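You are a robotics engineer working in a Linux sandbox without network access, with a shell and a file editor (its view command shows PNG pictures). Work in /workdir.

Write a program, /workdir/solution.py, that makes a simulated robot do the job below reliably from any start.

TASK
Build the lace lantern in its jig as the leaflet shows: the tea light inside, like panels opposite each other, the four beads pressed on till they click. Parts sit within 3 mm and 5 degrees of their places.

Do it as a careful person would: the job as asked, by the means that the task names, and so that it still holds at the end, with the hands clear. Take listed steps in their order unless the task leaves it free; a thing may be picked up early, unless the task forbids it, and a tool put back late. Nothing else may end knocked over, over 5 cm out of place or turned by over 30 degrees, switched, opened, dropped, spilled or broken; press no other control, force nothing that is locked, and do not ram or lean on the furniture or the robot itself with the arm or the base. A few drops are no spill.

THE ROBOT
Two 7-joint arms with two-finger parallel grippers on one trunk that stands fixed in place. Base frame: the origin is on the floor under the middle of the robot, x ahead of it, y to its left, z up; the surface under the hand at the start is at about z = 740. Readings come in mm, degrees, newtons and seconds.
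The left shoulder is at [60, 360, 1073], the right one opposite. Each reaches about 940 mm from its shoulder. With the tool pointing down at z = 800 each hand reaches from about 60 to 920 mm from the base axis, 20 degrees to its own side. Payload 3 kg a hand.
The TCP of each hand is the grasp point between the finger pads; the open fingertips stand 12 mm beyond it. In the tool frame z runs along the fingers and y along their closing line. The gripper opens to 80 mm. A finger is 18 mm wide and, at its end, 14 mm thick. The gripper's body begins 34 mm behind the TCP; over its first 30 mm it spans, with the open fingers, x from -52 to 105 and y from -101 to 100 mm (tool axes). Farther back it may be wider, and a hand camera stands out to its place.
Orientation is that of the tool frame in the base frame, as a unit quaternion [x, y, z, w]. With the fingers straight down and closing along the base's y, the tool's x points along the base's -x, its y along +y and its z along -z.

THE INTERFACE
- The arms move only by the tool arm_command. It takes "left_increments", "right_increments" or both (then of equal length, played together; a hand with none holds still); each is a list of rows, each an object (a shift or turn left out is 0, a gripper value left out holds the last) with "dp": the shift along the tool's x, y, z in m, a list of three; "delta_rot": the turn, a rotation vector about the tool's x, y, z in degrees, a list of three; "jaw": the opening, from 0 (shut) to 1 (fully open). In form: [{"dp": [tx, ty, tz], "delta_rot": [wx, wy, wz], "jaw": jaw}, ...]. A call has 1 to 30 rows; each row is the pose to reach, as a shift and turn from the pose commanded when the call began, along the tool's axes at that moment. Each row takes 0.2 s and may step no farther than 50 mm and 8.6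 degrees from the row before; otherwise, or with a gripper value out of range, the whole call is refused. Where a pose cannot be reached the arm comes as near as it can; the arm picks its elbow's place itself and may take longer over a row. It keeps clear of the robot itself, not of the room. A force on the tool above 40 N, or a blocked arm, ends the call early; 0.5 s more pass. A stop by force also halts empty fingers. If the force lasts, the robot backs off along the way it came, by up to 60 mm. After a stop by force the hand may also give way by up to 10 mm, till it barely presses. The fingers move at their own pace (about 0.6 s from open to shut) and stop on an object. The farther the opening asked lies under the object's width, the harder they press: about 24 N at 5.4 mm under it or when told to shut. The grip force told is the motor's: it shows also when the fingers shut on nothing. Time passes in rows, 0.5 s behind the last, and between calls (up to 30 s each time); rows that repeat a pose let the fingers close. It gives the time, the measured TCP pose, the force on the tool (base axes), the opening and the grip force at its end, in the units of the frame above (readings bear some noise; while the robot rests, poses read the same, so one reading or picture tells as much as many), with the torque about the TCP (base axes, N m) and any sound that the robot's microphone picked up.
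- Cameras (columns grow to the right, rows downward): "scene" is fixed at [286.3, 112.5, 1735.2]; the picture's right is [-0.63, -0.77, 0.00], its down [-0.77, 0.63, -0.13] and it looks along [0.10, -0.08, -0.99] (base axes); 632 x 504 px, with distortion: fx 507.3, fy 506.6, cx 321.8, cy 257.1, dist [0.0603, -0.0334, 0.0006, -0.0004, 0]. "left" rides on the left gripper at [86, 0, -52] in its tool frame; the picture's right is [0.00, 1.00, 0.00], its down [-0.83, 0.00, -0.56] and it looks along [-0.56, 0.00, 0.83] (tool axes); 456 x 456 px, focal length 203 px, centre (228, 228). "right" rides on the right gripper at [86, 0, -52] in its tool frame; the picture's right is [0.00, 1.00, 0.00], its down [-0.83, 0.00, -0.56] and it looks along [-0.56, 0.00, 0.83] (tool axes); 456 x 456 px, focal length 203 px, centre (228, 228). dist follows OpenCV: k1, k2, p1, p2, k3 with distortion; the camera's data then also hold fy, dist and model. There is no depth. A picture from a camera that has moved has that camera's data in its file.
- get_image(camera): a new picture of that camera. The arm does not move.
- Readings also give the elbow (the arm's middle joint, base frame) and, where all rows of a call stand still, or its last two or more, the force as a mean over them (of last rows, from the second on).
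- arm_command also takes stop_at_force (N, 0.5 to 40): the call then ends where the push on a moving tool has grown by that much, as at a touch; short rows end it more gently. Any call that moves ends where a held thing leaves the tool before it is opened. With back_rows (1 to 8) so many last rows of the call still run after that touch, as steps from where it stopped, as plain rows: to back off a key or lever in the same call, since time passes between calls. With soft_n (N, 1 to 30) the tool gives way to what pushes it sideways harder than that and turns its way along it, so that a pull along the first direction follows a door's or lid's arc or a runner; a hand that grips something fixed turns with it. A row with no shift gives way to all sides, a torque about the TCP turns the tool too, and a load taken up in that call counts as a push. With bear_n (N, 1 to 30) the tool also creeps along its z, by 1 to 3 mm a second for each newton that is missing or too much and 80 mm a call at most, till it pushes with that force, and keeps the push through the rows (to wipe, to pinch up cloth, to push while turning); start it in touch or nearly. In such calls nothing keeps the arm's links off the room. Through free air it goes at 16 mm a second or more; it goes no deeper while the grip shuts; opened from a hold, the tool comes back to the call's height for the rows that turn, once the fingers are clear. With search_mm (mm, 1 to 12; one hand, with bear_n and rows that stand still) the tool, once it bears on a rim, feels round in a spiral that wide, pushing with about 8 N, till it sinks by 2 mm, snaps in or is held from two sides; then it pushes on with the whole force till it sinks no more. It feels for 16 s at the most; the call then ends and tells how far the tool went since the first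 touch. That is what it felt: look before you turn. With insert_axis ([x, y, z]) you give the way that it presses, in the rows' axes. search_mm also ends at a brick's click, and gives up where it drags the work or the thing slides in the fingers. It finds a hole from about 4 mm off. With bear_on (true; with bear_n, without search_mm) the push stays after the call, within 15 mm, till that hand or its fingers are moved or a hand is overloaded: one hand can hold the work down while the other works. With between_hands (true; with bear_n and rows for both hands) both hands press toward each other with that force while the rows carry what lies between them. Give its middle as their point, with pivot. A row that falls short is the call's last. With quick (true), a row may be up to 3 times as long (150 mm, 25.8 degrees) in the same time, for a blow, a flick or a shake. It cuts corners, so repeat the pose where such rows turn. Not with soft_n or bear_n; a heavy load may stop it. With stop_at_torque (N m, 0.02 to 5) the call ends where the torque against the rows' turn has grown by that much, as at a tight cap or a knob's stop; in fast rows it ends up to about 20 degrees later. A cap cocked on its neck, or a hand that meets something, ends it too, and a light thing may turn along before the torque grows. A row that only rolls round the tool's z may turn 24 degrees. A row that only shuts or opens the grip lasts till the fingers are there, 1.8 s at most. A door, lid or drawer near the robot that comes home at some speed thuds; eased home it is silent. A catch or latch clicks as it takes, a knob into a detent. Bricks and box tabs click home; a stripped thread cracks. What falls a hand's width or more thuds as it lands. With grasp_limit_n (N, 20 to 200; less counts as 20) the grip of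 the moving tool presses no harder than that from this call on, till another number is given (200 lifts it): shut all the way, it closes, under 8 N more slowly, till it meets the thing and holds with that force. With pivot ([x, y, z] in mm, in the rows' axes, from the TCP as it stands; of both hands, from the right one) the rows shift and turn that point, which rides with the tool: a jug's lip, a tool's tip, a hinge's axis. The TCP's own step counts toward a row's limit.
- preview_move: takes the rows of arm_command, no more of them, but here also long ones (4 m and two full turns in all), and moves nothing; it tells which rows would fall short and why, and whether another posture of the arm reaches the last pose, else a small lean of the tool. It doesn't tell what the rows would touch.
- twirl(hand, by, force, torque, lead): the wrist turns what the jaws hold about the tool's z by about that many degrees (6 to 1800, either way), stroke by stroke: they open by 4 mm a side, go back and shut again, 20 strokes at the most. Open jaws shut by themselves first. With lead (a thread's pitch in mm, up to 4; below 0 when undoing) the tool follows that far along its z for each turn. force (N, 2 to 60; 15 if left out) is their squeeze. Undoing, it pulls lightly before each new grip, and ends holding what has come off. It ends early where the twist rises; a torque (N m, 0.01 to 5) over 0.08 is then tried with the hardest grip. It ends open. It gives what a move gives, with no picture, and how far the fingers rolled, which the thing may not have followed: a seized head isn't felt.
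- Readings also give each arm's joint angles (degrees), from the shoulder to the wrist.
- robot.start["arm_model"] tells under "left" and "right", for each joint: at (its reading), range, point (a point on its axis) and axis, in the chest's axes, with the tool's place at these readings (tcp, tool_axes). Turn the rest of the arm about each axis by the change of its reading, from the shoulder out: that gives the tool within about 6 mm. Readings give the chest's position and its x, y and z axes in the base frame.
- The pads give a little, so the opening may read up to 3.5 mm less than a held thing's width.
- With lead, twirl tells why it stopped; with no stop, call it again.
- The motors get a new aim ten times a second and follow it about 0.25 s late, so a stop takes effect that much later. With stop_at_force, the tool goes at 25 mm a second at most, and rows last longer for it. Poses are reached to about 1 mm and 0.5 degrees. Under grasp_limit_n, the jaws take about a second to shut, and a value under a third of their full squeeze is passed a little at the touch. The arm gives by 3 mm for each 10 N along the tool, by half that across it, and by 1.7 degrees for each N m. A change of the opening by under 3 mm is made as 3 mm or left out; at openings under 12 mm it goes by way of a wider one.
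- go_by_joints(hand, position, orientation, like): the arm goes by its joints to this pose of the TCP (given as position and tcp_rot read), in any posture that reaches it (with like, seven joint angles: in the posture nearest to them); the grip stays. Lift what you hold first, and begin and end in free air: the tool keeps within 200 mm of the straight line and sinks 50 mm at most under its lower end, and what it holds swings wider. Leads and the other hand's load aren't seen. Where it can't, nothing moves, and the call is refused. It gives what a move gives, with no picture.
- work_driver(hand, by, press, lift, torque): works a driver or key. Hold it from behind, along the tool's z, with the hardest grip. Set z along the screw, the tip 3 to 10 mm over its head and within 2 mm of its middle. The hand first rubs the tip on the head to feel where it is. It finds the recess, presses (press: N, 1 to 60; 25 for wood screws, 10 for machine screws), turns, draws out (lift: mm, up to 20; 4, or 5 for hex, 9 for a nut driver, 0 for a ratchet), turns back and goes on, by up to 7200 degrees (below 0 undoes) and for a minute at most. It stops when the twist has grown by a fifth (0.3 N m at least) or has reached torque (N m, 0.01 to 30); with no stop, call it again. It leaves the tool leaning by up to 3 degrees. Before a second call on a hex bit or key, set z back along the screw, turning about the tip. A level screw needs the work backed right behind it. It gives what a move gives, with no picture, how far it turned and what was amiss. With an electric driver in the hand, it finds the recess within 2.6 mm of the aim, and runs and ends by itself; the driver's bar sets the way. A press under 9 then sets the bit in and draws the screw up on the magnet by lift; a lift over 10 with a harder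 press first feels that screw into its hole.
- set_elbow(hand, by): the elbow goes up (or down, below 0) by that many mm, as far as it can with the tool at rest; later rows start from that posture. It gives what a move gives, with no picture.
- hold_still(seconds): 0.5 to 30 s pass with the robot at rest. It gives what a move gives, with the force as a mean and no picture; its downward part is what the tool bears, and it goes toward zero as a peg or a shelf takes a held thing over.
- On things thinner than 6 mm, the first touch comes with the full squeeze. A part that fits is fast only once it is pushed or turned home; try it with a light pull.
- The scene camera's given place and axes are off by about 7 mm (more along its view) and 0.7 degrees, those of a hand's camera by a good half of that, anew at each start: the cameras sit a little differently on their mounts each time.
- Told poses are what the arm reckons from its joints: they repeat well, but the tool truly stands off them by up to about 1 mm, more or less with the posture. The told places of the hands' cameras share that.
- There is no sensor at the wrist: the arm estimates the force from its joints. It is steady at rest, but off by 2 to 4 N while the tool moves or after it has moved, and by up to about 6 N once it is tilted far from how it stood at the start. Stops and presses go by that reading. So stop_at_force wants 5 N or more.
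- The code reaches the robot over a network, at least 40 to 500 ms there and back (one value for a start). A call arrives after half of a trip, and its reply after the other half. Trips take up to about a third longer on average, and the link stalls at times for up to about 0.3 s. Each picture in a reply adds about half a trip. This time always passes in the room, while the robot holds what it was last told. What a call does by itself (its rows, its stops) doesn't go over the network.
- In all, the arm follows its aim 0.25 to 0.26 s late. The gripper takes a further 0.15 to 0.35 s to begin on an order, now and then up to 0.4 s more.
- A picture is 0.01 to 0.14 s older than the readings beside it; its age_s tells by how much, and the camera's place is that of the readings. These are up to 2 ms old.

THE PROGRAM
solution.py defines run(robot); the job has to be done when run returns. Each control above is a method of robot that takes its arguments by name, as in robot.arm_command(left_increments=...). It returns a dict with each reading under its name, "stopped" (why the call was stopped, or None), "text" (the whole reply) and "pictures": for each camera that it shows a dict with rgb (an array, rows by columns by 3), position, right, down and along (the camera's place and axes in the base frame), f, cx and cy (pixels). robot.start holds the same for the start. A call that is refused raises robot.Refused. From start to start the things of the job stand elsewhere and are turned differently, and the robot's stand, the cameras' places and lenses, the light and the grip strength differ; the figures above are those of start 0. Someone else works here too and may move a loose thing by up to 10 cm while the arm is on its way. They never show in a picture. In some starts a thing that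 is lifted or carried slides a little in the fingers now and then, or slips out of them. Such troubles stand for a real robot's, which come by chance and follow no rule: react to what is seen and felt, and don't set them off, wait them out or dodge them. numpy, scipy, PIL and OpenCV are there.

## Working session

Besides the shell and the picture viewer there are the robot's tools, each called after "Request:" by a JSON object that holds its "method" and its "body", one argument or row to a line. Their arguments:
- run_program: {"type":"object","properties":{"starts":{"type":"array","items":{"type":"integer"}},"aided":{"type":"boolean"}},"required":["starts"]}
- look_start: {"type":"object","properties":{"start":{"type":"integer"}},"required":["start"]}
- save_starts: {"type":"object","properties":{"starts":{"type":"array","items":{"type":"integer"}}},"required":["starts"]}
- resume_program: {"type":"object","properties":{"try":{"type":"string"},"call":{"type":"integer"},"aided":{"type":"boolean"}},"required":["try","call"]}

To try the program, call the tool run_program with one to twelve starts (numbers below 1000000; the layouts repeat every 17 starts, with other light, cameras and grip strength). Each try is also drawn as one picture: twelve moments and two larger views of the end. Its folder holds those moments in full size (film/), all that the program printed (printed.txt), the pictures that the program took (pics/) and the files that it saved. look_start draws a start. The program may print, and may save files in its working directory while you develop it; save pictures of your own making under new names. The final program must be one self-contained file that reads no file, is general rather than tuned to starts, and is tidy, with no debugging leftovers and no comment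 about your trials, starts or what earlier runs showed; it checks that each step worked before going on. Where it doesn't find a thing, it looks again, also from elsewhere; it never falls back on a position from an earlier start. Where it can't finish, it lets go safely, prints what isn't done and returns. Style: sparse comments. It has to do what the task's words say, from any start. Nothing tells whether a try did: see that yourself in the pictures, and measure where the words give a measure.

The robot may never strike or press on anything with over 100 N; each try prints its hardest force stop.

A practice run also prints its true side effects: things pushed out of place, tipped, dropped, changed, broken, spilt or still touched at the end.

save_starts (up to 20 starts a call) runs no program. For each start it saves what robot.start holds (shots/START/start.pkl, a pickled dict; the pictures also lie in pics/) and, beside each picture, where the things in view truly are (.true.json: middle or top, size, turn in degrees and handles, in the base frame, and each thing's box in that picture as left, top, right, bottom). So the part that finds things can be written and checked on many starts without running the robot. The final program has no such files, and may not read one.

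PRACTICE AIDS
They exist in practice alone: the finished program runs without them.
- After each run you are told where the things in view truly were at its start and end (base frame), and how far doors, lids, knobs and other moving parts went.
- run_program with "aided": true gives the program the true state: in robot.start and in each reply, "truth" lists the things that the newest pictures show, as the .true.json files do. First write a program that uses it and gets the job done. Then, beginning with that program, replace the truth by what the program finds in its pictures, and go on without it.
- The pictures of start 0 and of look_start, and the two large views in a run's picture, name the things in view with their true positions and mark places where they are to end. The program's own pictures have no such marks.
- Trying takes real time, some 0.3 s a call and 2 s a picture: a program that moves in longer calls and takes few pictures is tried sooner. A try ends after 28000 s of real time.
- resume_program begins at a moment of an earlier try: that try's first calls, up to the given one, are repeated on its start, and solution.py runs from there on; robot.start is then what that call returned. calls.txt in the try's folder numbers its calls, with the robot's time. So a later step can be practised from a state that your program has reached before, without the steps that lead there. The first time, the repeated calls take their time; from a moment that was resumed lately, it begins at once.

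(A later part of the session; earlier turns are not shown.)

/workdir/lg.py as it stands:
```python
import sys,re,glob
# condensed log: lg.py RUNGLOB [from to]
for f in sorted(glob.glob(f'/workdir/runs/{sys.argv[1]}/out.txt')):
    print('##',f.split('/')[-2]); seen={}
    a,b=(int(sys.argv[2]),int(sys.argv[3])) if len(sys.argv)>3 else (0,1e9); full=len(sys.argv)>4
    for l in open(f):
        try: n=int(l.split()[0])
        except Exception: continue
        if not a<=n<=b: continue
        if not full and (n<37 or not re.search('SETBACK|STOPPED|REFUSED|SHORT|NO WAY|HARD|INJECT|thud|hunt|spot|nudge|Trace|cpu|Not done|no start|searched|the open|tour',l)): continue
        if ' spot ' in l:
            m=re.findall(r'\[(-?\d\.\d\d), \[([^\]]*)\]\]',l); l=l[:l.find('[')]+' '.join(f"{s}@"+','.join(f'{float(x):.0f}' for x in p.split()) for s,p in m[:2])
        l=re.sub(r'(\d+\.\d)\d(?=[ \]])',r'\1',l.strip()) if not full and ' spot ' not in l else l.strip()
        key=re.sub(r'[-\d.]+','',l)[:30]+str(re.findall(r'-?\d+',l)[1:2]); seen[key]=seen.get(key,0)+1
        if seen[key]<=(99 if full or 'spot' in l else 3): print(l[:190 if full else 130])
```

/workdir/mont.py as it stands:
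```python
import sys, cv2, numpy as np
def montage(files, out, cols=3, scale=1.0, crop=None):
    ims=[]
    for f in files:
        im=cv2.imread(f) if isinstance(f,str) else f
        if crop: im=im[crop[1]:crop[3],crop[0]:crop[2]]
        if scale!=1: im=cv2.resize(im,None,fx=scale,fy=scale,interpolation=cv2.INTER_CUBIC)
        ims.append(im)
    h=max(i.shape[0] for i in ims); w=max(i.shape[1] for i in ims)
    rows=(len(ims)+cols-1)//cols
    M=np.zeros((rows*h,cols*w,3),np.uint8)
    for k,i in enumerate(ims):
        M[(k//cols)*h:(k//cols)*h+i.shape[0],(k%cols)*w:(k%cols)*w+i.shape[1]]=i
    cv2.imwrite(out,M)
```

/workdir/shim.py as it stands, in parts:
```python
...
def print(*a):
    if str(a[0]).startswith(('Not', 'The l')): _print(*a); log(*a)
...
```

```bash
cd /workdir; cat runs/031_start60/out.txt | cut -c1-400; python3 lg.py '031_start5*'; python3 lg.py 031_start62
```

```text
0 == survey 0.00
6 base 0.40 [-204.27 209.34 0.03 -0.38 -0.12 0.99]
6 NO WAY right [ 9. 3. 7. 105. 5. 91. 16.] [ -20. -400. 340.] [ 32. -43. -0. 152. 0. 71. -59.] 10 0 -21.82 15
6 NO WAY right [ 9. 3. 7. 105. 5. 91. 16.] [ -20. -400. 340.] [ 32. -43. -0. 152. 0. 71. -59.] 10 0 -21.82 7
6 NO WAY right [ 9. 3. 7. 105. 5. 91. 16.] [ -20. -400. 340.] [ 32. -43. -0. 152. 0. 71. -59.] 10 0 -21.82 12
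6 NO WAY right [ 9. 3. 7. 105. 5. 91. 16.] [ -20. -400. 340.] [ 32. -43. -0. 152. 0. 71. -59.] 10 0 -21.82 7
6 NO WAY right [ 9. 3. 7. 105. 5. 91. 16.] [ -20. -400. 340.] [ 32. -43. -0. 152. 0. 71. -59.] 10 0 -21.82 3
6 NO WAY right [ 9. 3. 7. 105. 5. 91. 16.] [ -20. -400. 340.] [ 32. -43. -0. 152. 0. 71. -59.] 10 0 -21.82 15
6 NO WAY right [ 9. 3. 7. 105. 5. 91. 16.] [ -20. -400. 340.] [ 32. -43. -0. 152. 0. 71. -59.] 10 0 -21.82 7
6 NO WAY right [ 9. 3. 7. 105. 5. 91. 16.] [ -20. -400. 340.] [ 32. -43. -0. 152. 0. 71. -59.] 10 0 -21.82 12
6 NO WAY right [ 9. 3. 7. 105. 5. 91. 16.] [ -20. -400. 340.] [ 32. -43. -0. 152. 0. 71. -59.] 10 0 -21.82 7
6 NO WAY right [ 9. 3. 7. 105. 5. 91. 16.] [ -20. -400. 340.] [ 32. -43. -0. 152. 0. 71. -59.] 10 0 -21.82 3
6 NO WAY right [ 9. 3. 7. 105. 5. 91. 16.] [ -20. -400. 340.] [ 32. -43. -0. 152. 0. 71. -59.] 10 0 -21.82 15
6 NO WAY right [ 9. 3. 7. 105. 5. 91. 16.] [ -20. -400. 340.] [ 32. -43. -0. 152. 0. 71. -59.] 10 0 -21.82 7
6 NO WAY right [ 9. 3. 7. 105. 5. 91. 16.] [ -20. -400. 340.] [ 32. -43. -0. 152. 0. 71. -59.] 10 0 -21.82 12
6 NO WAY right [ 9. 3. 7. 105. 5. 91. 16.] [ -20. -400. 340.] [ 32. -43. -0. 152. 0. 71. -59.] 10 0 -21.82 7
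6 NO WAY right [ 9. 3. 7. 105. 5. 91. 16.] [ -20. -400. 340.] [ 32. -43. -0. 152. 0. 71. -59.] 10 0 -21.82 3
6 NO WAY right [ 9. 3. 7. 105. 5. 91. 16.] [ -20. -400. 340.] [ 32. -43. -0. 152. 0. 71. -59.] 10 0 -21.82 15
6 NO WAY right [ 9. 3. 7. 105. 5. 91. 16.] [ -20. -400. 340.] [ 32. -43. -0. 152. 0. 71. -59.] 10 0 -21.82 7
6 NO WAY right [ 9. 3. 7. 105. 5. 91. 16.] [ -20. -400. 340.] [ 32. -43. -0. 152. 0. 71. -59.] 10 0 -21.82 12
6 NO WAY right [ 9. 3. 7. 105. 5. 91. 16.] [ -20. -400. 340.] [ 32. -43. -0. 152. 0. 71. -59.] 10 0 -21.82 7
6 NO WAY right [ 9. 3. 7. 105. 5. 91. 16.] [ -20. -400. 340.] [ 32. -43. -0. 152. 0. 71. -59.] 10 0 -21.82 3
6 NO WAY right [ 9. 3. 7. 105. 5. 91. 16.] [ -20. -400. 340.] [ 32. -43. -0. 152. 0. 71. -59.] 10 0 -21.82 15
6 NO WAY right [ 9. 3. 7. 105. 5. 91. 16.] [ -20. -400. 340.] [ 32. -43. -0. 152. 0. 71. -59.] 10 0 -21.82 7
6 NO WAY right [ 9. 3. 7. 105. 5. 91. 16.] [ -20. -400. 340.] [ 32. -43. -0. 152. 0. 71. -59.] 10 0 -21.82 12
6 NO WAY right [ 9. 3. 7. 105. 5. 91. 16.] [ -20. -400. 340.] [ 32. -43. -0. 152. 0. 71. -59.] 10 0 -21.82 7
6 NO WAY right [ 9. 3. 7. 105. 5. 91. 16.] [ -20. -400. 340.] [ 32. -43. -0. 152. 0. 71. -59.] 10 0 -21.82 3
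6 NO WAY right [ 9. 3. 7. 105. 5. 91. 16.] [ -20. -400. 340.] [ 32. -43. -0. 152. 0. 71. -59.] 10 0 -21.82 15
6 NO WAY right [ 9. 3. 7. 105. 5. 91. 16.] [ -20. -400. 340.] [ 32. -43. -0. 152. 0. 71. -59.] 10 0 -21.82 7
6 NO WAY right [ 9. 3. 7. 105. 5. 91. 16.] [ -20. -400. 340.] [ 32. -43. -0. 152. 0. 71. -59.] 10 0 -21.82 12
6 NO WAY right [ 9. 3. 7. 105. 5. 91. 16.] [ -20. -400. 340.] [ 32. -43. -0. 152. 0. 71. -59.] 10 0 -21.82 7
6 NO WAY right [ 9. 3. 7. 105. 5. 91. 16.] [ -20. -400. 340.] [ 32. -43. -0. 152. 0. 71. -59.] 10 0 -21.82 3
6 NO WAY right [ 9. 3. 7. 105. 5. 91. 16.] [ -20. -400. 340.] [ 32. -43. -0. 152. 0. 71. -59.] 10 0 -21.82 15
6 NO WAY right [ 9. 3. 7. 105. 5. 91. 16.] [ -20. -400. 340.] [ 32. -43. -0. 152. 0. 71. -59.] 10 0 -21.82 7
6 NO WAY right [ 9. 3. 7. 105. 5. 91. 16.] [ -20. -400. 340.] [ 32. -43. -0. 152. 0. 71. -59.] 10 0 -21.82 12
6 NO WAY right [ 9. 3. 7. 105. 5. 91. 16.] [ -20. -400. 340.] [ 32. -43. -0. 152. 0. 71. -59.] 10 0 -21.82 7
6 NO WAY right [ 9. 3. 7. 105. 5. 91. 16.] [ -20. -400. 340.] [ 32. -43. -0. 152. 0. 71. -59.] 10 0 -21.82 3
6 tour 0 7
6 cal left [343.52 201.89 775.12 -0. -0. -0.54] [0.46 0.01 0.59 0.03 0.07 0.01] [0.01]
8 NO WAY right [ 9. 3. 7. 105. 5. 91. 16.] [ 30. -230. 230.] [ 42. -0. -0. 128. 14. 68. 34.] 10 0 -21.71 15
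8 NO WAY right [ 9. 3. 7. 105. 5. 91. 16.] [ 30. -230. 230.] [ 42. -0. -0. 128. 14. 68. 34.] 10 0 -21.71 7
8 NO WAY right [ 9. 3. 7. 105. 5. 91. 16.] [ 30. -230. 230.] [ 42. -0. -0. 128. 14. 68. 34.] 10 0 -21.71 12
8 NO WAY right [ 9. 3. 7. 105. 5. 91. 16.] [ 30. -230. 230.] [ 42. -0. -0. 128. 14. 68. 34.] 10 0 -21.71 7
8 NO WAY right [ 9. 3. 7. 105. 5. 91. 16.] [ 30. -230. 230.] [ 42. -0. -0. 128. 14. 68. 34.] 10 0 -21.71 3
8 NO WAY right [ 9. 3. 7. 105. 5. 91. 16.] [ 100. -165. 215.] [39. 24. 0. 99. 20. 86. 32.] 10 0 -21.71 15
8 NO WAY right [ 9. 3. 7. 105. 5. 91. 16.] [ 100. -165. 215.] [39. 24. 0. 99. 20. 86. 32.] 10 0 -21.71 7
8 NO WAY right [ 9. 3. 7. 105. 5. 91. 16.] [ 100. -165. 215.] [39. 24. 0. 99. 20. 86. 32.] 10 0 -21.71 12
8 NO WAY right [ 9. 3. 7. 105. 5. 91. 16.] [ 100. -165. 215.] [39. 24. 0. 99. 20. 86. 32.] 10 0 -21.71 7
8 NO WAY right [ 9. 3. 7. 105. 5. 91. 16.] [ 100. -165. 215.] [39. 24. 0. 99. 20. 86. 32.] 10 0 -21.71 3
8 NO WAY right [ 9. 3. 7. 105. 5. 91. 16.] [ 30. -90. 230.] [ 52. 16. 0. 107. 16. 70. 44.] 10 0 -21.71 15
8 NO WAY right [ 9. 3. 7. 105. 5. 91. 16.] [ 30. -90. 230.] [ 52. 16. 0. 107. 16. 70. 44.] 10 0 -21.71 7
8 NO WAY right [ 9. 3. 7. 105. 5. 91. 16.] [ 30. -90. 230.] [ 52. 16. 0. 107. 16. 70. 44.] 10 0 -21.71 12
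8 NO WAY right [ 9. 3. 7. 105. 5. 91. 16.] [ 30. -90. 230.] [ 52. 16. 0. 107. 16. 70. 44.] 10 0 -21.71 7
8 NO WAY right [ 9. 3. 7. 105. 5. 91. 16.] [ 30. -90. 230.] [ 52. 16. 0. 107. 16. 70. 44.] 10 0 -21.71 3
8 NO WAY right [ 9. 3. 7. 105. 5. 91. 16.] [ 4.6 -9.85 170.18] [nan nan nan nan nan nan nan] 10 0 -21.71 15
8 NO WAY right [ 9. 3. 7. 105. 5. 91. 16.] [ 4.6 -9.85 170.18] [nan nan nan nan nan nan nan] 10 0 -21.71 7
8 NO WAY right [ 9. 3. 7. 105. 5. 91. 16.] [ 4.6 -9.85 170.18] [nan nan nan nan nan nan nan] 10 0 -21.71 12
8 NO WAY right [ 9. 3. 7. 105. 5. 91. 16.] [ 4.6 -9.85 170.18] [nan nan nan nan nan nan nan] 10 0 -21.71 7
8 NO WAY right [ 9. 3. 7. 105. 5. 91. 16.] [ 4.6 -9.85 170.18] [nan nan nan nan nan nan nan] 10 0 -21.71 3
8 NO WAY right [ 9. 3. 7. 105. 5. 91. 16.] [-62.07 0. 158.83] [ 72. 19. -0. 118. -30. 40. 93.] 10 0 -21.71 15
8 NO WAY right [ 9. 3. 7. 105. 5. 91. 16.] [-62.07 0. 158.83] [ 72. 19. -0. 118. -30. 40. 93.] 10 0 -21.71 7
8 NO WAY right [ 9. 3. 7. 105. 5. 91. 16.] [-62.07 0. 158.83] [ 72. 19. -0. 118. -30. 40. 93.] 10 0 -21.71 12
8 NO WAY right [ 9. 3. 7. 105. 5. 91. 16.] [-62.07 0. 158.83] [ 72. 19. -0. 118. -30. 40. 93.] 10 0 -21.71 7
8 NO WAY right [ 9. 3. 7. 105. 5. 91. 16.] [-62.07 0. 158.83] [ 72. 19. -0. 118. -30. 40. 93.] 10 0 -21.71 3
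8 NO WAY right [ 9. 3. 7. 105. 5. 91. 16.] [ 3.72 10.22 170.18] [64. 28. -0. 99. -1. 58. -7.] 10 0 -21.71 15
8 NO WAY right [ 9. 3. 7. 105. 5. 91. 16.] [ 3.72 10.22 170.18] [64. 28. -0. 99. -1. 58. -7.] 10 0 -21.71 7
8 NO WAY right [ 9. 3. 7. 105. 5. 91. 16.] [ 3.72 10.22 170.18] [64. 28. -0. 99. -1. 58. -7.] 10 0 -21.71 12
8 NO WAY right [ 9. 3. 7. 105. 5. 91. 16.] [ 3.72 10.22 170.18] [64. 28. -0. 99. -1. 58. -7.] 10 0 -21.71 7
8 NO WAY right [ 9. 3. 7. 105. 5. 91. 16.] [ 3.72 10.22 170.18] [64. 28. -0. 99. -1. 58. -7.] 10 0 -21.71 3
8 NO WAY right [ 9. 3. 7. 105. 5. 91. 16.] [ -87.42 -104.18 262.56] [ 65. -13. 0. 150. -27. 15. 39.] 10 0 -21.71 15
8 NO WAY right [ 9. 3. 7. 105. 5. 91. 16.] [ -87.42 -104.18 262.56] [ 65. -13. 0. 150. -27. 15. 39.] 10 0 -21.71 7
8 NO WAY right [ 9. 3. 7. 105. 5. 91. 16.] [ -87.42 -104.18 262.56] [ 65. -13. 0. 150. -27. 15. 39.] 10 0 -21.71 12
8 NO WAY right [ 9. 3. 7. 105. 5. 91. 16.] [ -87.42 -104.18 262.56] [ 65. -13. 0. 150. -27. 15. 39.] 10 0 -21.71 7
8 NO WAY right [ 9. 3. 7. 105. 5. 91. 16.] [ -87.42 -104.18 262.56] [ 65. -13. 0. 150. -27. 15. 39.] 10 0 -21.71 3
8 tour 0 7
8 cal right [348.7 199.69 765.24 -0. 0. -1.23] [ 0.61 -0.15 -0.09 -0.02 0.07 -0.01] [0.03]
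8 spot post [0.31, [198.56 -79.21 -4. 0.02 -0.19 7.05]] [0.29, [142.23 -79.2 -4. -0.07 0.35 -1.35]] [0.21, [197.79 -99.46 -4.02 0.05 -0.3 6.38]] [0.21, [ 197.81 -118.91 -3.98 -0.06 -0.12 42.19]]
8 spot teal panel [0.30, [ 79.47 -370.83 -18. -0.07 -0.05 90.83]] [0.19, [ 65.55 -371.96 -17.99 0.12 0.09 93.02]]
8 spot pink panel [0.25, [ 123.31 -376.64 -18. 0.15 0.12 91.08]]
8 spot roof
8 spot frame [0.20, [-11.54 172.86 -18. 0.03 0.01 0.14]]
8 spot post [0.31, [198.56 -79.21 -4. 0.02 -0.19 7.05]] [0.29, [142.23 -79.2 -4. -0.07 0.35 -1.35]] [0.21, [197.79 -99.46 -4.02 0.05 -0.3 6.38]] [0.21, [ 197.81 -118.91 -3.98 -0.06 -0.12 42.19]]
8 spot pink panel [0.25, [ 123.31 -376.64 -18. 0.15 0.12 91.08]]
8 spot teal panel [0.30, [ 79.47 -370.83 -18. -0.07 -0.05 90.83]] [0.19, [ 65.55 -371.96 -17.99 0.12 0.09 93.02]]
8 spot roof
8 spot frame [0.20, [-11.54 172.86 -18. 0.03 0.01 0.14]]
8 spot tea light [0.18, [ 181.45 -190.39 -18.01 0.02 0. 12.93]]
8 spot bead [0.41, [ 35.83 -357.37 -18. -0. 0.01 -0. ]] [0.37, [ -92.74 161.47 -17.87 109.18 31.28 -109.18]] [0.37, [-96.87 211.7 -17.86 -68.37 69.86 68.37]] [0.37, [ 81.45 44.44 -9.87 -60.21 74.63 60.21]]
8 == tea light 12.90
8 NO WAY right [ 9. 3. 7. 105. 5. 91. 16.] [ -20. -400. 340.] [ 32. -47. -0. 154. 0. 72. -57.] 10 0 -25.42 15
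8 NO WAY right [ 9. 3. 7. 105. 5. 91. 16.] [ -20. -400. 340.] [ 32. -47. -0. 154. 0. 72. -57.] 10 0 -25.42 7
8 NO WAY right [ 9. 3. 7. 105. 5. 91. 16.] [ -20. -400. 340.] [ 32. -47. -0. 154. 0. 72. -57.] 10 0 -25.42 12
8 NO WAY right [ 9. 3. 7. 105. 5. 91. 16.] [ -20. -400. 340.] [ 32. -47. -0. 154. 0. 72. -57.] 10 0 -25.42 7
8 NO WAY right [ 9. 3. 7. 105. 5. 91. 16.] [ -20. -400. 340.] [ 32. -47. -0. 154. 0. 72. -57.] 10 0 -25.42 3
8 SETBACK tea light the arm finds no way there
8 NO WAY right [ 9. 3. 7. 105. 5. 91. 16.] [ -20. -400. 340.] [ 32. -47. -0. 154. 0. 72. -57.] 10 0 -25.42 15
8 NO WAY right [ 9. 3. 7. 105. 5. 91. 16.] [ -20. -400. 340.] [ 32. -47. -0. 154. 0. 72. -57.] 10 0 -25.42 7
8 NO WAY right [ 9. 3. 7. 105. 5. 91. 16.] [ -20. -400. 340.] [ 32. -47. -0. 154. 0. 72. -57.] 10 0 -25.42 12
8 NO WAY right [ 9. 3. 7. 105. 5. 91. 16.] [ -20. -400. 340.] [ 32. -47. -0. 154. 0. 72. -57.] 10 0 -25.42 7
8 NO WAY right [ 9. 3. 7. 105. 5. 91. 16.] [ -20. -400. 340.] [ 32. -47. -0. 154. 0. 72. -57.] 10 0 -25.42 3
8 SETBACK tea light the arm finds no way there
8 NO WAY right [ 9. 3. 7. 105. 5. 91. 16.] [ -20. -400. 340.] [ 32. -47. -0. 154. 0. 72. -57.] 10 0 -25.42 15
8 NO WAY right [ 9. 3. 7. 105. 5. 91. 16.] [ -20. -400. 340.] [ 32. -47. -0. 154. 0. 72. -57.] 10 0 -25.42 7
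8 NO WAY right [ 9. 3. 7. 105. 5. 91. 16.] [ -20. -400. 340.] [ 32. -47. -0. 154. 0. 72. -57.] 10 0 -25.42 12
8 NO WAY right [ 9. 3. 7. 105. 5. 91. 16.] [ -20. -400. 340.] [ 32. -47. -0. 154. 0. 72. -57.] 10 0 -25.42 7
8 NO WAY right [ 9. 3. 7. 105. 5. 91. 16.] [ -20. -400. 340.] [ 32. -47. -0. 154. 0. 72. -57.] 10 0 -25.42 3
8 SETBACK tea light the arm finds no way there
8 NO WAY right [ 9. 3. 7. 105. 5. 91. 16.] [ -20. -400. 340.] [ 32. -47. -0. 154. 0. 72. -57.] 10 0 -25.42 15
8 NO WAY right [ 9. 3. 7. 105. 5. 91. 16.] [ -20. -400. 340.] [ 32. -47. -0. 154. 0. 72. -57.] 10 0 -25.42 7
8 NO WAY right [ 9. 3. 7. 105. 5. 91. 16.] [ -20. -400. 340.] [ 32. -47. -0. 154. 0. 72. -57.] 10 0 -25.42 12
8 NO WAY right [ 9. 3. 7. 105. 5. 91. 16.] [ -20. -400. 340.] [ 32. -47. -0. 154. 0. 72. -57.] 10 0 -25.42 7
8 NO WAY right [ 9. 3. 7. 105. 5. 91. 16.] [ -20. -400. 340.] [ 32. -47. -0. 154. 0. 72. -57.] 10 0 -25.42 3
8 SETBACK tea light the arm finds no way there
8 NO WAY right [ 9. 3. 7. 105. 5. 91. 16.] [ -20. -400. 340.] [ 32. -47. -0. 154. 0. 72. -57.] 10 0 -25.42 15
8 NO WAY right [ 9. 3. 7. 105. 5. 91. 16.] [ -20. -400. 340.] [ 32. -47. -0. 154. 0. 72. -57.] 10 0 -25.42 7
8 NO WAY right [ 9. 3. 7. 105. 5. 91. 16.] [ -20. -400. 340.] [ 32. -47. -0. 154. 0. 72. -57.] 10 0 -25.42 12
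8 NO WAY right [ 9. 3. 7. 105. 5. 91. 16.] [ -20. -400. 340.] [ 32. -47. -0. 154. 0. 72. -57.] 10 0 -25.42 7
8 NO WAY right [ 9. 3. 7. 105. 5. 91. 16.] [ -20. -400. 340.] [ 32. -47. -0. 154. 0. 72. -57.] 10 0 -25.42 3
8 SETBACK tea light the arm finds no way there
8 == clearing the hands 12.90
8 NO WAY right [ 9. 3. 7. 105. 5. 91. 16.] [ -20. -400. 340.] [ 32. -47. -0. 154. 0. 72. -57.] 10 0 -25.42 15
8 NO WAY right [ 9. 3. 7. 105. 5. 91. 16.] [ -20. -400. 340.] [ 32. -47. -0. 154. 0. 72. -57.] 10 0 -25.42 7
8 NO WAY right [ 9. 3. 7. 105. 5. 91. 16.] [ -20. -400. 340.] [ 32. -47. -0. 154. 0. 72. -57.] 10 0 -25.42 12
8 NO WAY right [ 9. 3. 7. 105. 5. 91. 16.] [ -20. -400. 340.] [ 32. -47. -0. 154. 0. 72. -57.] 10 0 -25.42 7
8 NO WAY right [ 9. 3. 7. 105. 5. 91. 16.] [ -20. -400. 340.] [ 32. -47. -0. 154. 0. 72. -57.] 10 0 -25.42 3
8 SETBACK clearing the hands the arm finds no way there
8 NO WAY right [ 9. 3. 7. 105. 5. 91. 16.] [ -20. -400. 340.] [ 32. -47. -0. 154. 0. 72. -57.] 10 0 -25.42 15
8 NO WAY right [ 9. 3. 7. 105. 5. 91. 16.] [ -20. -400. 340.] [ 32. -47. -0. 154. 0. 72. -57.] 10 0 -25.42 7
8 NO WAY right [ 9. 3. 7. 105. 5. 91. 16.] [ -20. -400. 340.] [ 32. -47. -0. 154. 0. 72. -57.] 10 0 -25.42 12
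8 NO WAY right [ 9. 3. 7. 105. 5. 91. 16.] [ -20. -400. 340.] [ 32. -47. -0. 154. 0. 72. -57.] 10 0 -25.42 7
8 NO WAY right [ 9. 3. 7. 105. 5. 91. 16.] [ -20. -400. 340.] [ 32. -47. -0. 154. 0. 72. -57.] 10 0 -25.42 3
8 SETBACK clearing the hands the arm finds no way there
8 NO WAY right [ 9. 3. 7. 105. 5. 91. 16.] [ -20. -400. 340.] [ 32. -47. -0. 154. 0. 72. -57.] 10 0 -25.42 15
8 NO WAY right [ 9. 3. 7. 105. 5. 91. 16.] [ -20. -400. 340.] [ 32. -47. -0. 154. 0. 72. -57.] 10 0 -25.42 7
8 NO WAY right [ 9. 3. 7. 105. 5. 91. 16.] [ -20. -400. 340.] [ 32. -47. -0. 154. 0. 72. -57.] 10 0 -25.42 12
8 NO WAY right [ 9. 3. 7. 105. 5. 91. 16.] [ -20. -400. 340.] [ 32. -47. -0. 154. 0. 72. -57.] 10 0 -25.42 7
8 NO WAY right [ 9. 3. 7. 105. 5. 91. 16.] [ -20. -400. 340.] [ 32. -47. -0. 154. 0. 72. -57.] 10 0 -25.42 3
8 SETBACK clearing the hands the arm finds no way there
8 NO WAY right [ 9. 3. 7. 105. 5. 91. 16.] [ -20. -400. 340.] [ 32. -47. -0. 154. 0. 72. -57.] 10 0 -25.42 15
8 NO WAY right [ 9. 3. 7. 105. 5. 91. 16.] [ -20. -400. 340.] [ 32. -47. -0. 154. 0. 72. -57.] 10 0 -25.42 7
8 NO WAY right [ 9. 3. 7. 105. 5. 91. 16.] [ -20. -400. 340.] [ 32. -47. -0. 154. 0. 72. -57.] 10 0 -25.42 12
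8 NO WAY right [ 9. 3. 7. 105. 5. 91. 16.] [ -20. -400. 340.] [ 32. -47. -0. 154. 0. 72. -57.] 10 0 -25.42 7
8 NO WAY right [ 9. 3. 7. 105. 5. 91. 16.] [ -20. -400. 340.] [ 32. -47. -0. 154. 0. 72. -57.] 10 0 -25.42 3
8 SETBACK clearing the hands the arm finds no way there
8 NO WAY right [ 9. 3. 7. 105. 5. 91. 16.] [ -20. -400. 340.] [ 32. -47. -0. 154. 0. 72. -57.] 10 0 -25.42 15
8 NO WAY right [ 9. 3. 7. 105. 5. 91. 16.] [ -20. -400. 340.] [ 32. -47. -0. 154. 0. 72. -57.] 10 0 -25.42 7
8 NO WAY right [ 9. 3. 7. 105. 5. 91. 16.] [ -20. -400. 340.] [ 32. -47. -0. 154. 0. 72. -57.] 10 0 -25.42 12
8 NO WAY right [ 9. 3. 7. 105. 5. 91. 16.] [ -20. -400. 340.] [ 32. -47. -0. 154. 0. 72. -57.] 10 0 -25.42 7
8 NO WAY right [ 9. 3. 7. 105. 5. 91. 16.] [ -20. -400. 340.] [ 32. -47. -0. 154. 0. 72. -57.] 10 0 -25.42 3
8 SETBACK clearing the hands the arm finds no way there
8 Not done: tea light, post, post, post, post, pink panel, pink panel, teal panel, teal panel, frame, bead, bead, bead, bead, roof
8 cpu 14.08 171.54
## 031_start52
52 spot bead 0.50@103,52,-18,-0,-0,-0 0.50@103,52,-18,0,-0,0
61 spot bead 0.42@-199,-243,-26,-0,0,0 0.42@-199,-243,-26,-0,0,0
95 into the open bead [103.1 51.8 -8.1] 2.87
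128 spot bead 0.81@-149,39,-17,-0,0,-75 0.80@-149,39,-18,0,0,0
242 STOPPED left stopped in row 3 (left hand): it sank and bears again, or is held from two sides; the commanded pose is now th [-
242 searched -2.7 [ 0.1 -1.7 -2.7 -0.2 0.3 -0.0]
292 NO WAY left [ -4. -23. 1. 138. 0. 65. -94.] [-194.8 88.8 242.7] [ 42. -32. -1. 167. -106. 9. 113.] 10 2 47.0 15
292 NO WAY left [ -4. -23. 1. 138. 0. 65. -94.] [-194.8 88.8 242.7] [ 42. -32. -1. 167. -106. 9. 113.] 10 2 47.0 7
292 NO WAY left [ -4. -23. 1. 138. 0. 65. -94.] [-194.8 88.8 242.7] [ 42. -32. -1. 167. -106. 9. 113.] 10 2 47.0 12
336 no start 99.90
348 no start 100.44
356 no start 100.22
469 searched 0.4 [ 1.3 -2.3 0.4 -0.3 -0.1 -0.7]
606 cpu 87.5 279.72
## 031_start53
70 into the open bead [-83.9 -78.8 -8.1] 6.69
98 spot bead 0.74@-150,0,-18,0,0,-0 0.73@-150,0,-18,0,0,-45
98 into the open bead [ 84.9 -23.9 -8.2] 5.25
128 spot bead 0.77@-149,82,-18,0,-0,-105 0.77@-150,82,-18,0,-0,-0
180 searched -0.3 [-0.9 -1.2 -0.3 0.1 -0.3 -0.2]
269 no start 99.98
278 no start 96.05
287 no start 100.47
507 SETBACK bead it is no longer where it was
511 hunt bead [-181.5 -104.9 -8.2]
519 spot bead 0.52@-181,-106,-18,0,0,-0 0.52@-181,-106,-18,0,0,-0
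541 searched 3.5 [-1.5 -2.8 3.5 0.0 -0.0 -0.6]
579 searched 8.5 [ 3.6 1.4 8.5 0.2 -0.2 -0.5]
628 cpu 80.4 263.38
## 031_start54
47 spot bead 0.50@-186,-206,-18,-0,0,0 0.50@-186,-206,-18,-0,0,0
56 spot bead 0.34@-204,-63,-25,-1,27,1 0.33@-199,-63,-26,0,0,0
112 searched -0.4 [-1.8 -1.1 -0.4 0.2 -0.5 -0.7]
348 STOPPED left stopped in row 10 (left hand): the force on the tool passed its limit at 40 N (the readings are from after the [-
459 searched 8.4 [ 1.9 -1.7 8.4 -0.1 -0.2 -0.8]
469 searched 7.7 [-2.0 -0.9 7.7 0.0 0.2 -0.9]
514 searched 11.3 [ 2.5 1.8 11.3 0.2 -0.3 -1.0]
526 searched 10.7 [ 2.2 1.7 10.7 -0.3 -0.0 -0.5]
535 searched 11.9 [ 3.2 2.6 11.9 0.0 -0.1 0.2]
547 searched 10.8 [ 1.7 -0.6 10.8 0.0 -0.0 -0.7]
559 searched 10.7 [ 2.6 -2.4 10.7 0.0 -0.3 -1.1]
569 searched 12.0 [ 2.2 -1.5 12.0 0.2 -0.4 0.5]
571 SETBACK bead it would not go in
596 spot bead 0.35@-204,-64,-24,-0,27,0 0.32@-204,-63,-24,5,27,1
616 searched 11.9 [-1.9 0.1 11.9 -0.1 -0.1 -0.9]
630 searched 11.7 [-1.5 -0.3 11.7 0.1 0.2 -0.9]
642 searched 7.1 [-3.3 -2.8 7.1 0.3 -0.9 0.0]
654 searched 11.5 [-1.6 0.0 11.5 -0.1 -0.2 -0.9]
680 searched 10.9 [-0.0 -2.8 10.9 -0.1 0.1 -0.8]
682 SETBACK bead it would not go in
704 spot bead 0.34@-205,-63,-24,2,27,-8 0.31@-204,-63,-25,3,25,-1
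742 searched 9.1 [ 2.4 1.9 9.1 0.0 -0.1 -1.2]
754 searched 9.1 [ 2.0 1.1 9.1 0.4 0.0 -0.8]
764 STOPPED left stopped in row 3 (left hand): it sank and bears again, or is held from two sides; the commanded pose is now th [-
764 searched 3.7 [ 1.0 2.3 3.7 -0.1 -0.0 1.2]
809 cpu 90.4 279.32
## 031_start56
47 spot bead 0.61@99,146,-18,0,-0,0 0.61@99,146,-18,0,-0,-0
84 into the open bead [-10.8 -84.8 -8.2] None
116 into the open bead [-10.8 -84.8 -8.2] None
146 into the open bead [-10.8 -84.8 -8.2] None
228 no start 99.94
342 into the open bead [-10.8 -84.8 -8.2] 12.11
372 spot bead 0.80@-149,0,-18,0,0,-0 0.79@-149,0,-18,-0,-0,-150
566 cpu 79.9 270.51
## 031_start58
46 spot bead 0.50@-189,-56,-18,0,0,0 0.50@-189,-56,-18,0,0,0
516 cpu 77.9 270.90
## 031_start59
69 into the open bead [-74.9 -93.9 -8.1] 10.11
97 spot bead 0.72@-150,-40,-18,-0,-0,0 0.72@-150,-40,-18,-0,-0,-90
364 NO WAY right [ 0. -33. -1. 145. -0. 67. -90.] [-152.3 -88.7 262.6] [ 44. -34. 1. 167. -90. 11. 101.] 10 1 47.0 15
364 NO WAY right [ 0. -33. -1. 145. -0. 67. -90.] [-152.3 -88.7 262.6] [ 44. -34. 1. 167. -90. 11. 101.] 10 1 47.0 7
364 NO WAY right [ 0. -33. -1. 145. -0. 67. -90.] [-152.3 -88.7 262.6] [ 44. -34. 1. 167. -90. 11. 101.] 10 1 47.0 12
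450 SETBACK bead it is no longer where it was
454 hunt bead [ -5.7 -160. -8.3]
465 spot bead 0.58@-6,-160,-18,0,0,-0 0.57@-6,-160,-18,-0,-0,0
502 SETBACK bead it is no longer where it was
505 hunt bead [ -86. -311.4 -18. ] [-150.9 -295.1 -8.2]
514 spot bead 0.68@-88,-319,-18,0,0,-0 0.66@-88,-319,-17,-0,1,-0
574 cpu 90.5 272.44
## 031_start62
47 spot bead 0.66@-188,99,-18,-0,0,-0 0.66@-188,99,-18,-0,0,-0
60 spot bead 0.37@106,-218,-18,-0,-0,0 0.37@106,-218,-18,-0,-0,0
541 cpu 73.5 276.81
```

```bash
cd /workdir; cat dev.py; ls runs/031_start60/pics; python3 - <<'EOF'
import cv2,glob,numpy as np
fs=sorted(glob.glob('/workdir/runs/031_start60/pics/*.png'))
ims=[cv2.resize(cv2.imread(f),(456,456)) for f in fs[:6]]
print(fs[:6]); 
while len(ims)<6: ims.append(ims[0]*0)
cv2.imwrite('/workdir/v/a.png',np.vstack([np.hstack(ims[:3]),np.hstack(ims[3:6])]))
EOF
```

```text
import os
os.environ.update(OMP_NUM_THREADS="1",OPENBLAS_NUM_THREADS="1")
import sys, types, pickle, glob, time, numpy as np, cv2
from mont import montage
np.set_printoptions(precision=2,suppress=True,linewidth=220)
def source(): return ''.join(open(f).read() for f in sorted(glob.glob('/workdir/src/*.py')))
S=types.ModuleType('S'); open('/workdir/built.py','w').write(source()); exec(compile(source(),'/workdir/built.py','exec'),S.__dict__)
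def load(run): return pickle.load(open(f'/workdir/runs/{run}/log.pkl','rb'))
def draw(view,items,scale=3,crop=None,boxes=None,gain=1.0,label=None,rot=True):
    im=cv2.resize(np.clip(view.rgb[...,::-1]*gain,0,255).astype(np.uint8),None,fx=scale,fy=scale,interpolation=cv2.INTER_CUBIC)
    allp=[]
    for shape,T in items:
        P,g,off,w=S.edge_matches(view,shape,T,np.zeros((0,4,4)) if boxes is None else boxes,1.5)
        uv=view.pixels(view.local(P)).T; allp.append(view.pixels(view.local(S.placed(T,shape.points))).T)
        for q,o,ww in zip(uv,off,w):
            cv2.circle(im,tuple(np.round(((q+.5)*scale-.5)*16).astype(int)),16,(0,255,0) if abs(o)<.6 and ww>.05 else (0,0,255),-1,cv2.LINE_AA,4)
    if crop:
        a=allp[0]; c=((a.min(0)+a.max(0))/2*scale).astype(int); c=np.clip(c,crop//2,im.shape[0]-crop//2)
        im=im[c[1]-crop//2:c[1]+crop//2,c[0]-crop//2:c[0]+crop//2]
    im=cv2.rotate(im,cv2.ROTATE_180) if rot else im.copy()
    if label: cv2.putText(im,label,(4,14),0,0.45,(0,255,255),1)
    return im
class A:
    def __init__(s,n): s.name=n; s.kit=S.at(550,0,766); s.mount=np.eye(4); s.offset=np.zeros(3); s.told=np.eye(4); s.birch=np.array([0.03,-0.09])
def oldview(entry,arms):
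    tag,h,pic,st=entry; hands=[]
    for n,a in arms.items():
        T=S.at(*st[n+'_position']); T[:3,:3]=S.Rotation.from_quat(st[n+'_tcp_rot']).as_matrix()
        hands.append((a,T@S.hand_boxes(st[n+'_gripper_width'])))
    v=S.View(pic,arms[h],hands); v.tag=tag; v.st=st
    v.tool=S.at(*st[h+'_position']); v.tool[:3,:3]=S.Rotation.from_quat(st[h+'_tcp_rot']).as_matrix()
    v.lever=v.told[:3,3]-v.tool[:3,3]
    return v
NONE=np.zeros((0,4,4))

KIND={'post':'post','pink lace':'pink panel','teal lace':'teal panel','tea light':'tea light','frame':'frame','roof':'roof','bead':'bead'}
def truth_parts(tr,B):
    out=[]
    for t in tr:
        k=[v for n,v in KIND.items() if n in t['name']]
        if not k: continue
        k=k[0]; c=np.array(t['centre'])-B; z=t['foot_top_z'][0]-B[2]+(12 if k=='post' else 0)
        out.append((k,S.at(c[0],c[1],z,t['yaw'])))
    return out
def setup(n):
    L=load(f'011_start{n}'); B,d=pickle.load(open('/workdir/cal11.pkl','rb'))[n]; arms={h:A(h) for h in d}
    for h in d: arms[h].__dict__.update(d[h])
    V=[oldview(l,arms) for l in L]
    for v in V[:14]: S.anchor(v,NONE)
    tr={}
    for l in L[:14]:
        for t in l[3]['truth']: tr[(t['name'],tuple(t['centre']))]=t
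    return B,arms,V,truth_parts(tr.values(),B)
def arms0():
    arms={h:A(h) for h in('left','right')}
    arms['right'].kit=S.at(503.6,-15.2,766.4,-.35); arms['right'].mount=S.twist([3.3,2.1,-6.9,-.28,0,-.28])
    arms['left'].kit=S.at(502.5,-13.5,765.3,-.23); arms['left'].mount=S.twist([1.4,1.45,5.14,.18,-.03,.35])
    return arms
S.log=lambda *a: None; S.keep=lambda *a,**k: None
class Run:
    def __init__(s,run):
        s.dir=glob.glob(f'/workdir/runs/{run}')[0]; d=pickle.load(open(s.dir+'/log.pkl','rb')); s.kept,s.calls=d['kept'],d['calls']
        fs=sorted((f for f in glob.glob(s.dir+'/pics/*.png') if not f.split('/')[-1].startswith('000')),key=lambda f:int(f.split('/')[-1].split('_')[0]))
        ns=[k+1 for k,c in enumerate(s.calls) if c[2]['pictures']]; assert len(ns)==len(fs),(len(ns),len(fs)); s.files=dict(zip(ns,fs))
    def pic(s,number,cam):
        p=dict(s.calls[number-1][2]['pictures'][cam]); p['rgb']=cv2.imread(s.files[number])[...,::-1]; p['number']=number; return p
    def scene(s,k):
        e=s.kept[k] if isinstance(k,(int,np.integer)) else k
        job=S.Job.__new__(S.Job); job.readings=pickle.load(open('/workdir/shots/0/start.pkl','rb'))
        for c in s.calls[:e['call']]:
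            if c[0]!='get_image' and c[0]!='preview_move': job.readings.update(c[2])
        job.arms=[S.Arm(None,job.readings,n,a['side']) for n,a in e['arms'].items()]
        for a in job.arms: a.__dict__.update(e['arms'][a.name])
        arms={a.name:a for a in job.arms}; views=[]
        for v in e['views']:
            w=S.View(s.pic(v['number'],v['arm']),arms[v['arm']],[(arms[n],h) for n,h in v['hands']]); w.locate(S.untwist(v['own_error'])); views.append(w)
        t=job.table=S.Table(); t.parts=[S.Part(*p) for p in e['parts']]; t.base=t.parts[0]; t.fixtures=list(e['fixtures']); t.mat=e['mat']
        return e,job,views,(t.parts[e['part']] if e['part'] is not None else None)
    def at(s,call): return min(range(len(s.kept)),key=lambda k:abs(s.kept[k]['call']-call))
    def show(s,calls,out='/workdir/v/a.png',scale=2.5,crop=450,cols=4,gain=1.3):
        ims=[]
        for c in calls:
            e,job,views,part=s.scene(s.at(c))
            for v in views:
                items=[(S.SHAPES[e['name']],e['pose'])]
                ims.append(draw(v,items,scale,crop,job.table.things(part),gain,f"{e['call']} {e['tag']} {v.arm.name}"))
        montage(ims,out,cols)
def wire(view,boxes,scale=3,centre=None,crop=500,gain=1.1,col=(0,255,0)):
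    im=cv2.resize(np.clip(view.rgb[...,::-1]*gain,0,255).astype(np.uint8),None,fx=scale,fy=scale,interpolation=cv2.INTER_CUBIC)
    C=S.grid([-1,1],[-1,1],[-1,1]); px=lambda P:(view.pixels(view.local(P)).T+.5)*scale-.5
    for b in boxes:
        W=S.placed(b,C); q=px(W); z=S.placed(np.linalg.inv(view.pose),W)[:,2]
        for i in range(8):
            for j in range(i):
                if abs(C[i]-C[j]).sum()==2 and min(z[i],z[j])>10: cv2.line(im,tuple((q[i]*16).astype(int)),tuple((q[j]*16).astype(int)),col,1,cv2.LINE_AA,4)
    if centre is not None:
        c=np.clip(px(np.array([centre]))[0].astype(int),crop//2,im.shape[0]-crop//2); im=im[c[1]-crop//2:c[1]+crop//2,c[0]-crop//2:c[0]+crop//2]
    return cv2.rotate(im,cv2.ROTATE_180)
def truth_job(n):
    import json
    tr={}
    for f in glob.glob(f'/workdir/shots/{n}/pics/*.true.json'):
        d=json.load(open(f)); d=d if isinstance(d,list) else d.get('things',d.get('truth'))
        for t in d: tr[(t['name'],tuple(t['centre']))]=t
    tr=list(tr.values()); B=np.array([t['centre'] for t in tr if 'frame' in t['name']][0],float)+[110,-230,0]; B[2]=766
    class Rb: start=pickle.load(open(f'/workdir/shots/{n}/start.pkl','rb'))
    J=S.Job(Rb); J.leaf=(172,0); ly=0; T=J.table; T.mat=S.box(-188.5,108.5,-348,348,-26,-18)
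    for a in J.arms: a.kit=S.at(*B)
    for t in tr:
        c=np.array(t['centre'])-B
        if 'leaflet' in t['name']:
            yaw=t['yaw']+90; x=c[0]+np.tan(np.radians(yaw))*c[1]-np.tan(np.radians(30))*(c[2]+26)/np.cos(np.radians(yaw))
            J.leaf=x-LEAF,yaw; ly=c[1]-np.sin(np.radians(yaw))*100
    T.fixtures.append(S.at(J.leaf[0],0,-26,J.leaf[1],30)@S.at(y=ly)@S.box(0,60,-235,235,-40,305))
    for k,Q in truth_parts(tr,B):
        if k=='bead' and Q[2,3]<-26.6: Q=S.at(Q[0,3],Q[1,3],-18,{6:153,10:0}.get(n,int(c[1]*7)%360),90)@S.at(z=-9.8)
        if k in('bead','roof','tea light','frame'): T.parts.append(S.Part(k,Q))
    T.parts+=[S.Part('post',S.at(x,y,-4)) for x in (0,60) for y in (130,190)]+[S.Part(k+' panel',S.at(x,-160,-18,90)) for k,x in (('teal',-81),('pink',-29),('teal',23),('pink',75))]
    T.note_holders(); return J
LEAF=27
000_left.json
000_left.png
000_right.json
000_right.png
000_scene.json
000_scene.png
003_left.json
003_left.png
007_right.json
007_right.png
['/workdir/runs/031_start60/pics/000_left.png', '/workdir/runs/031_start60/pics/000_right.png', '/workdir/runs/031_start60/pics/000_scene.png', '/workdir/runs/031_start60/pics/003_left.png', '/workdir/runs/031_start60/pics/007_right.png']
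```

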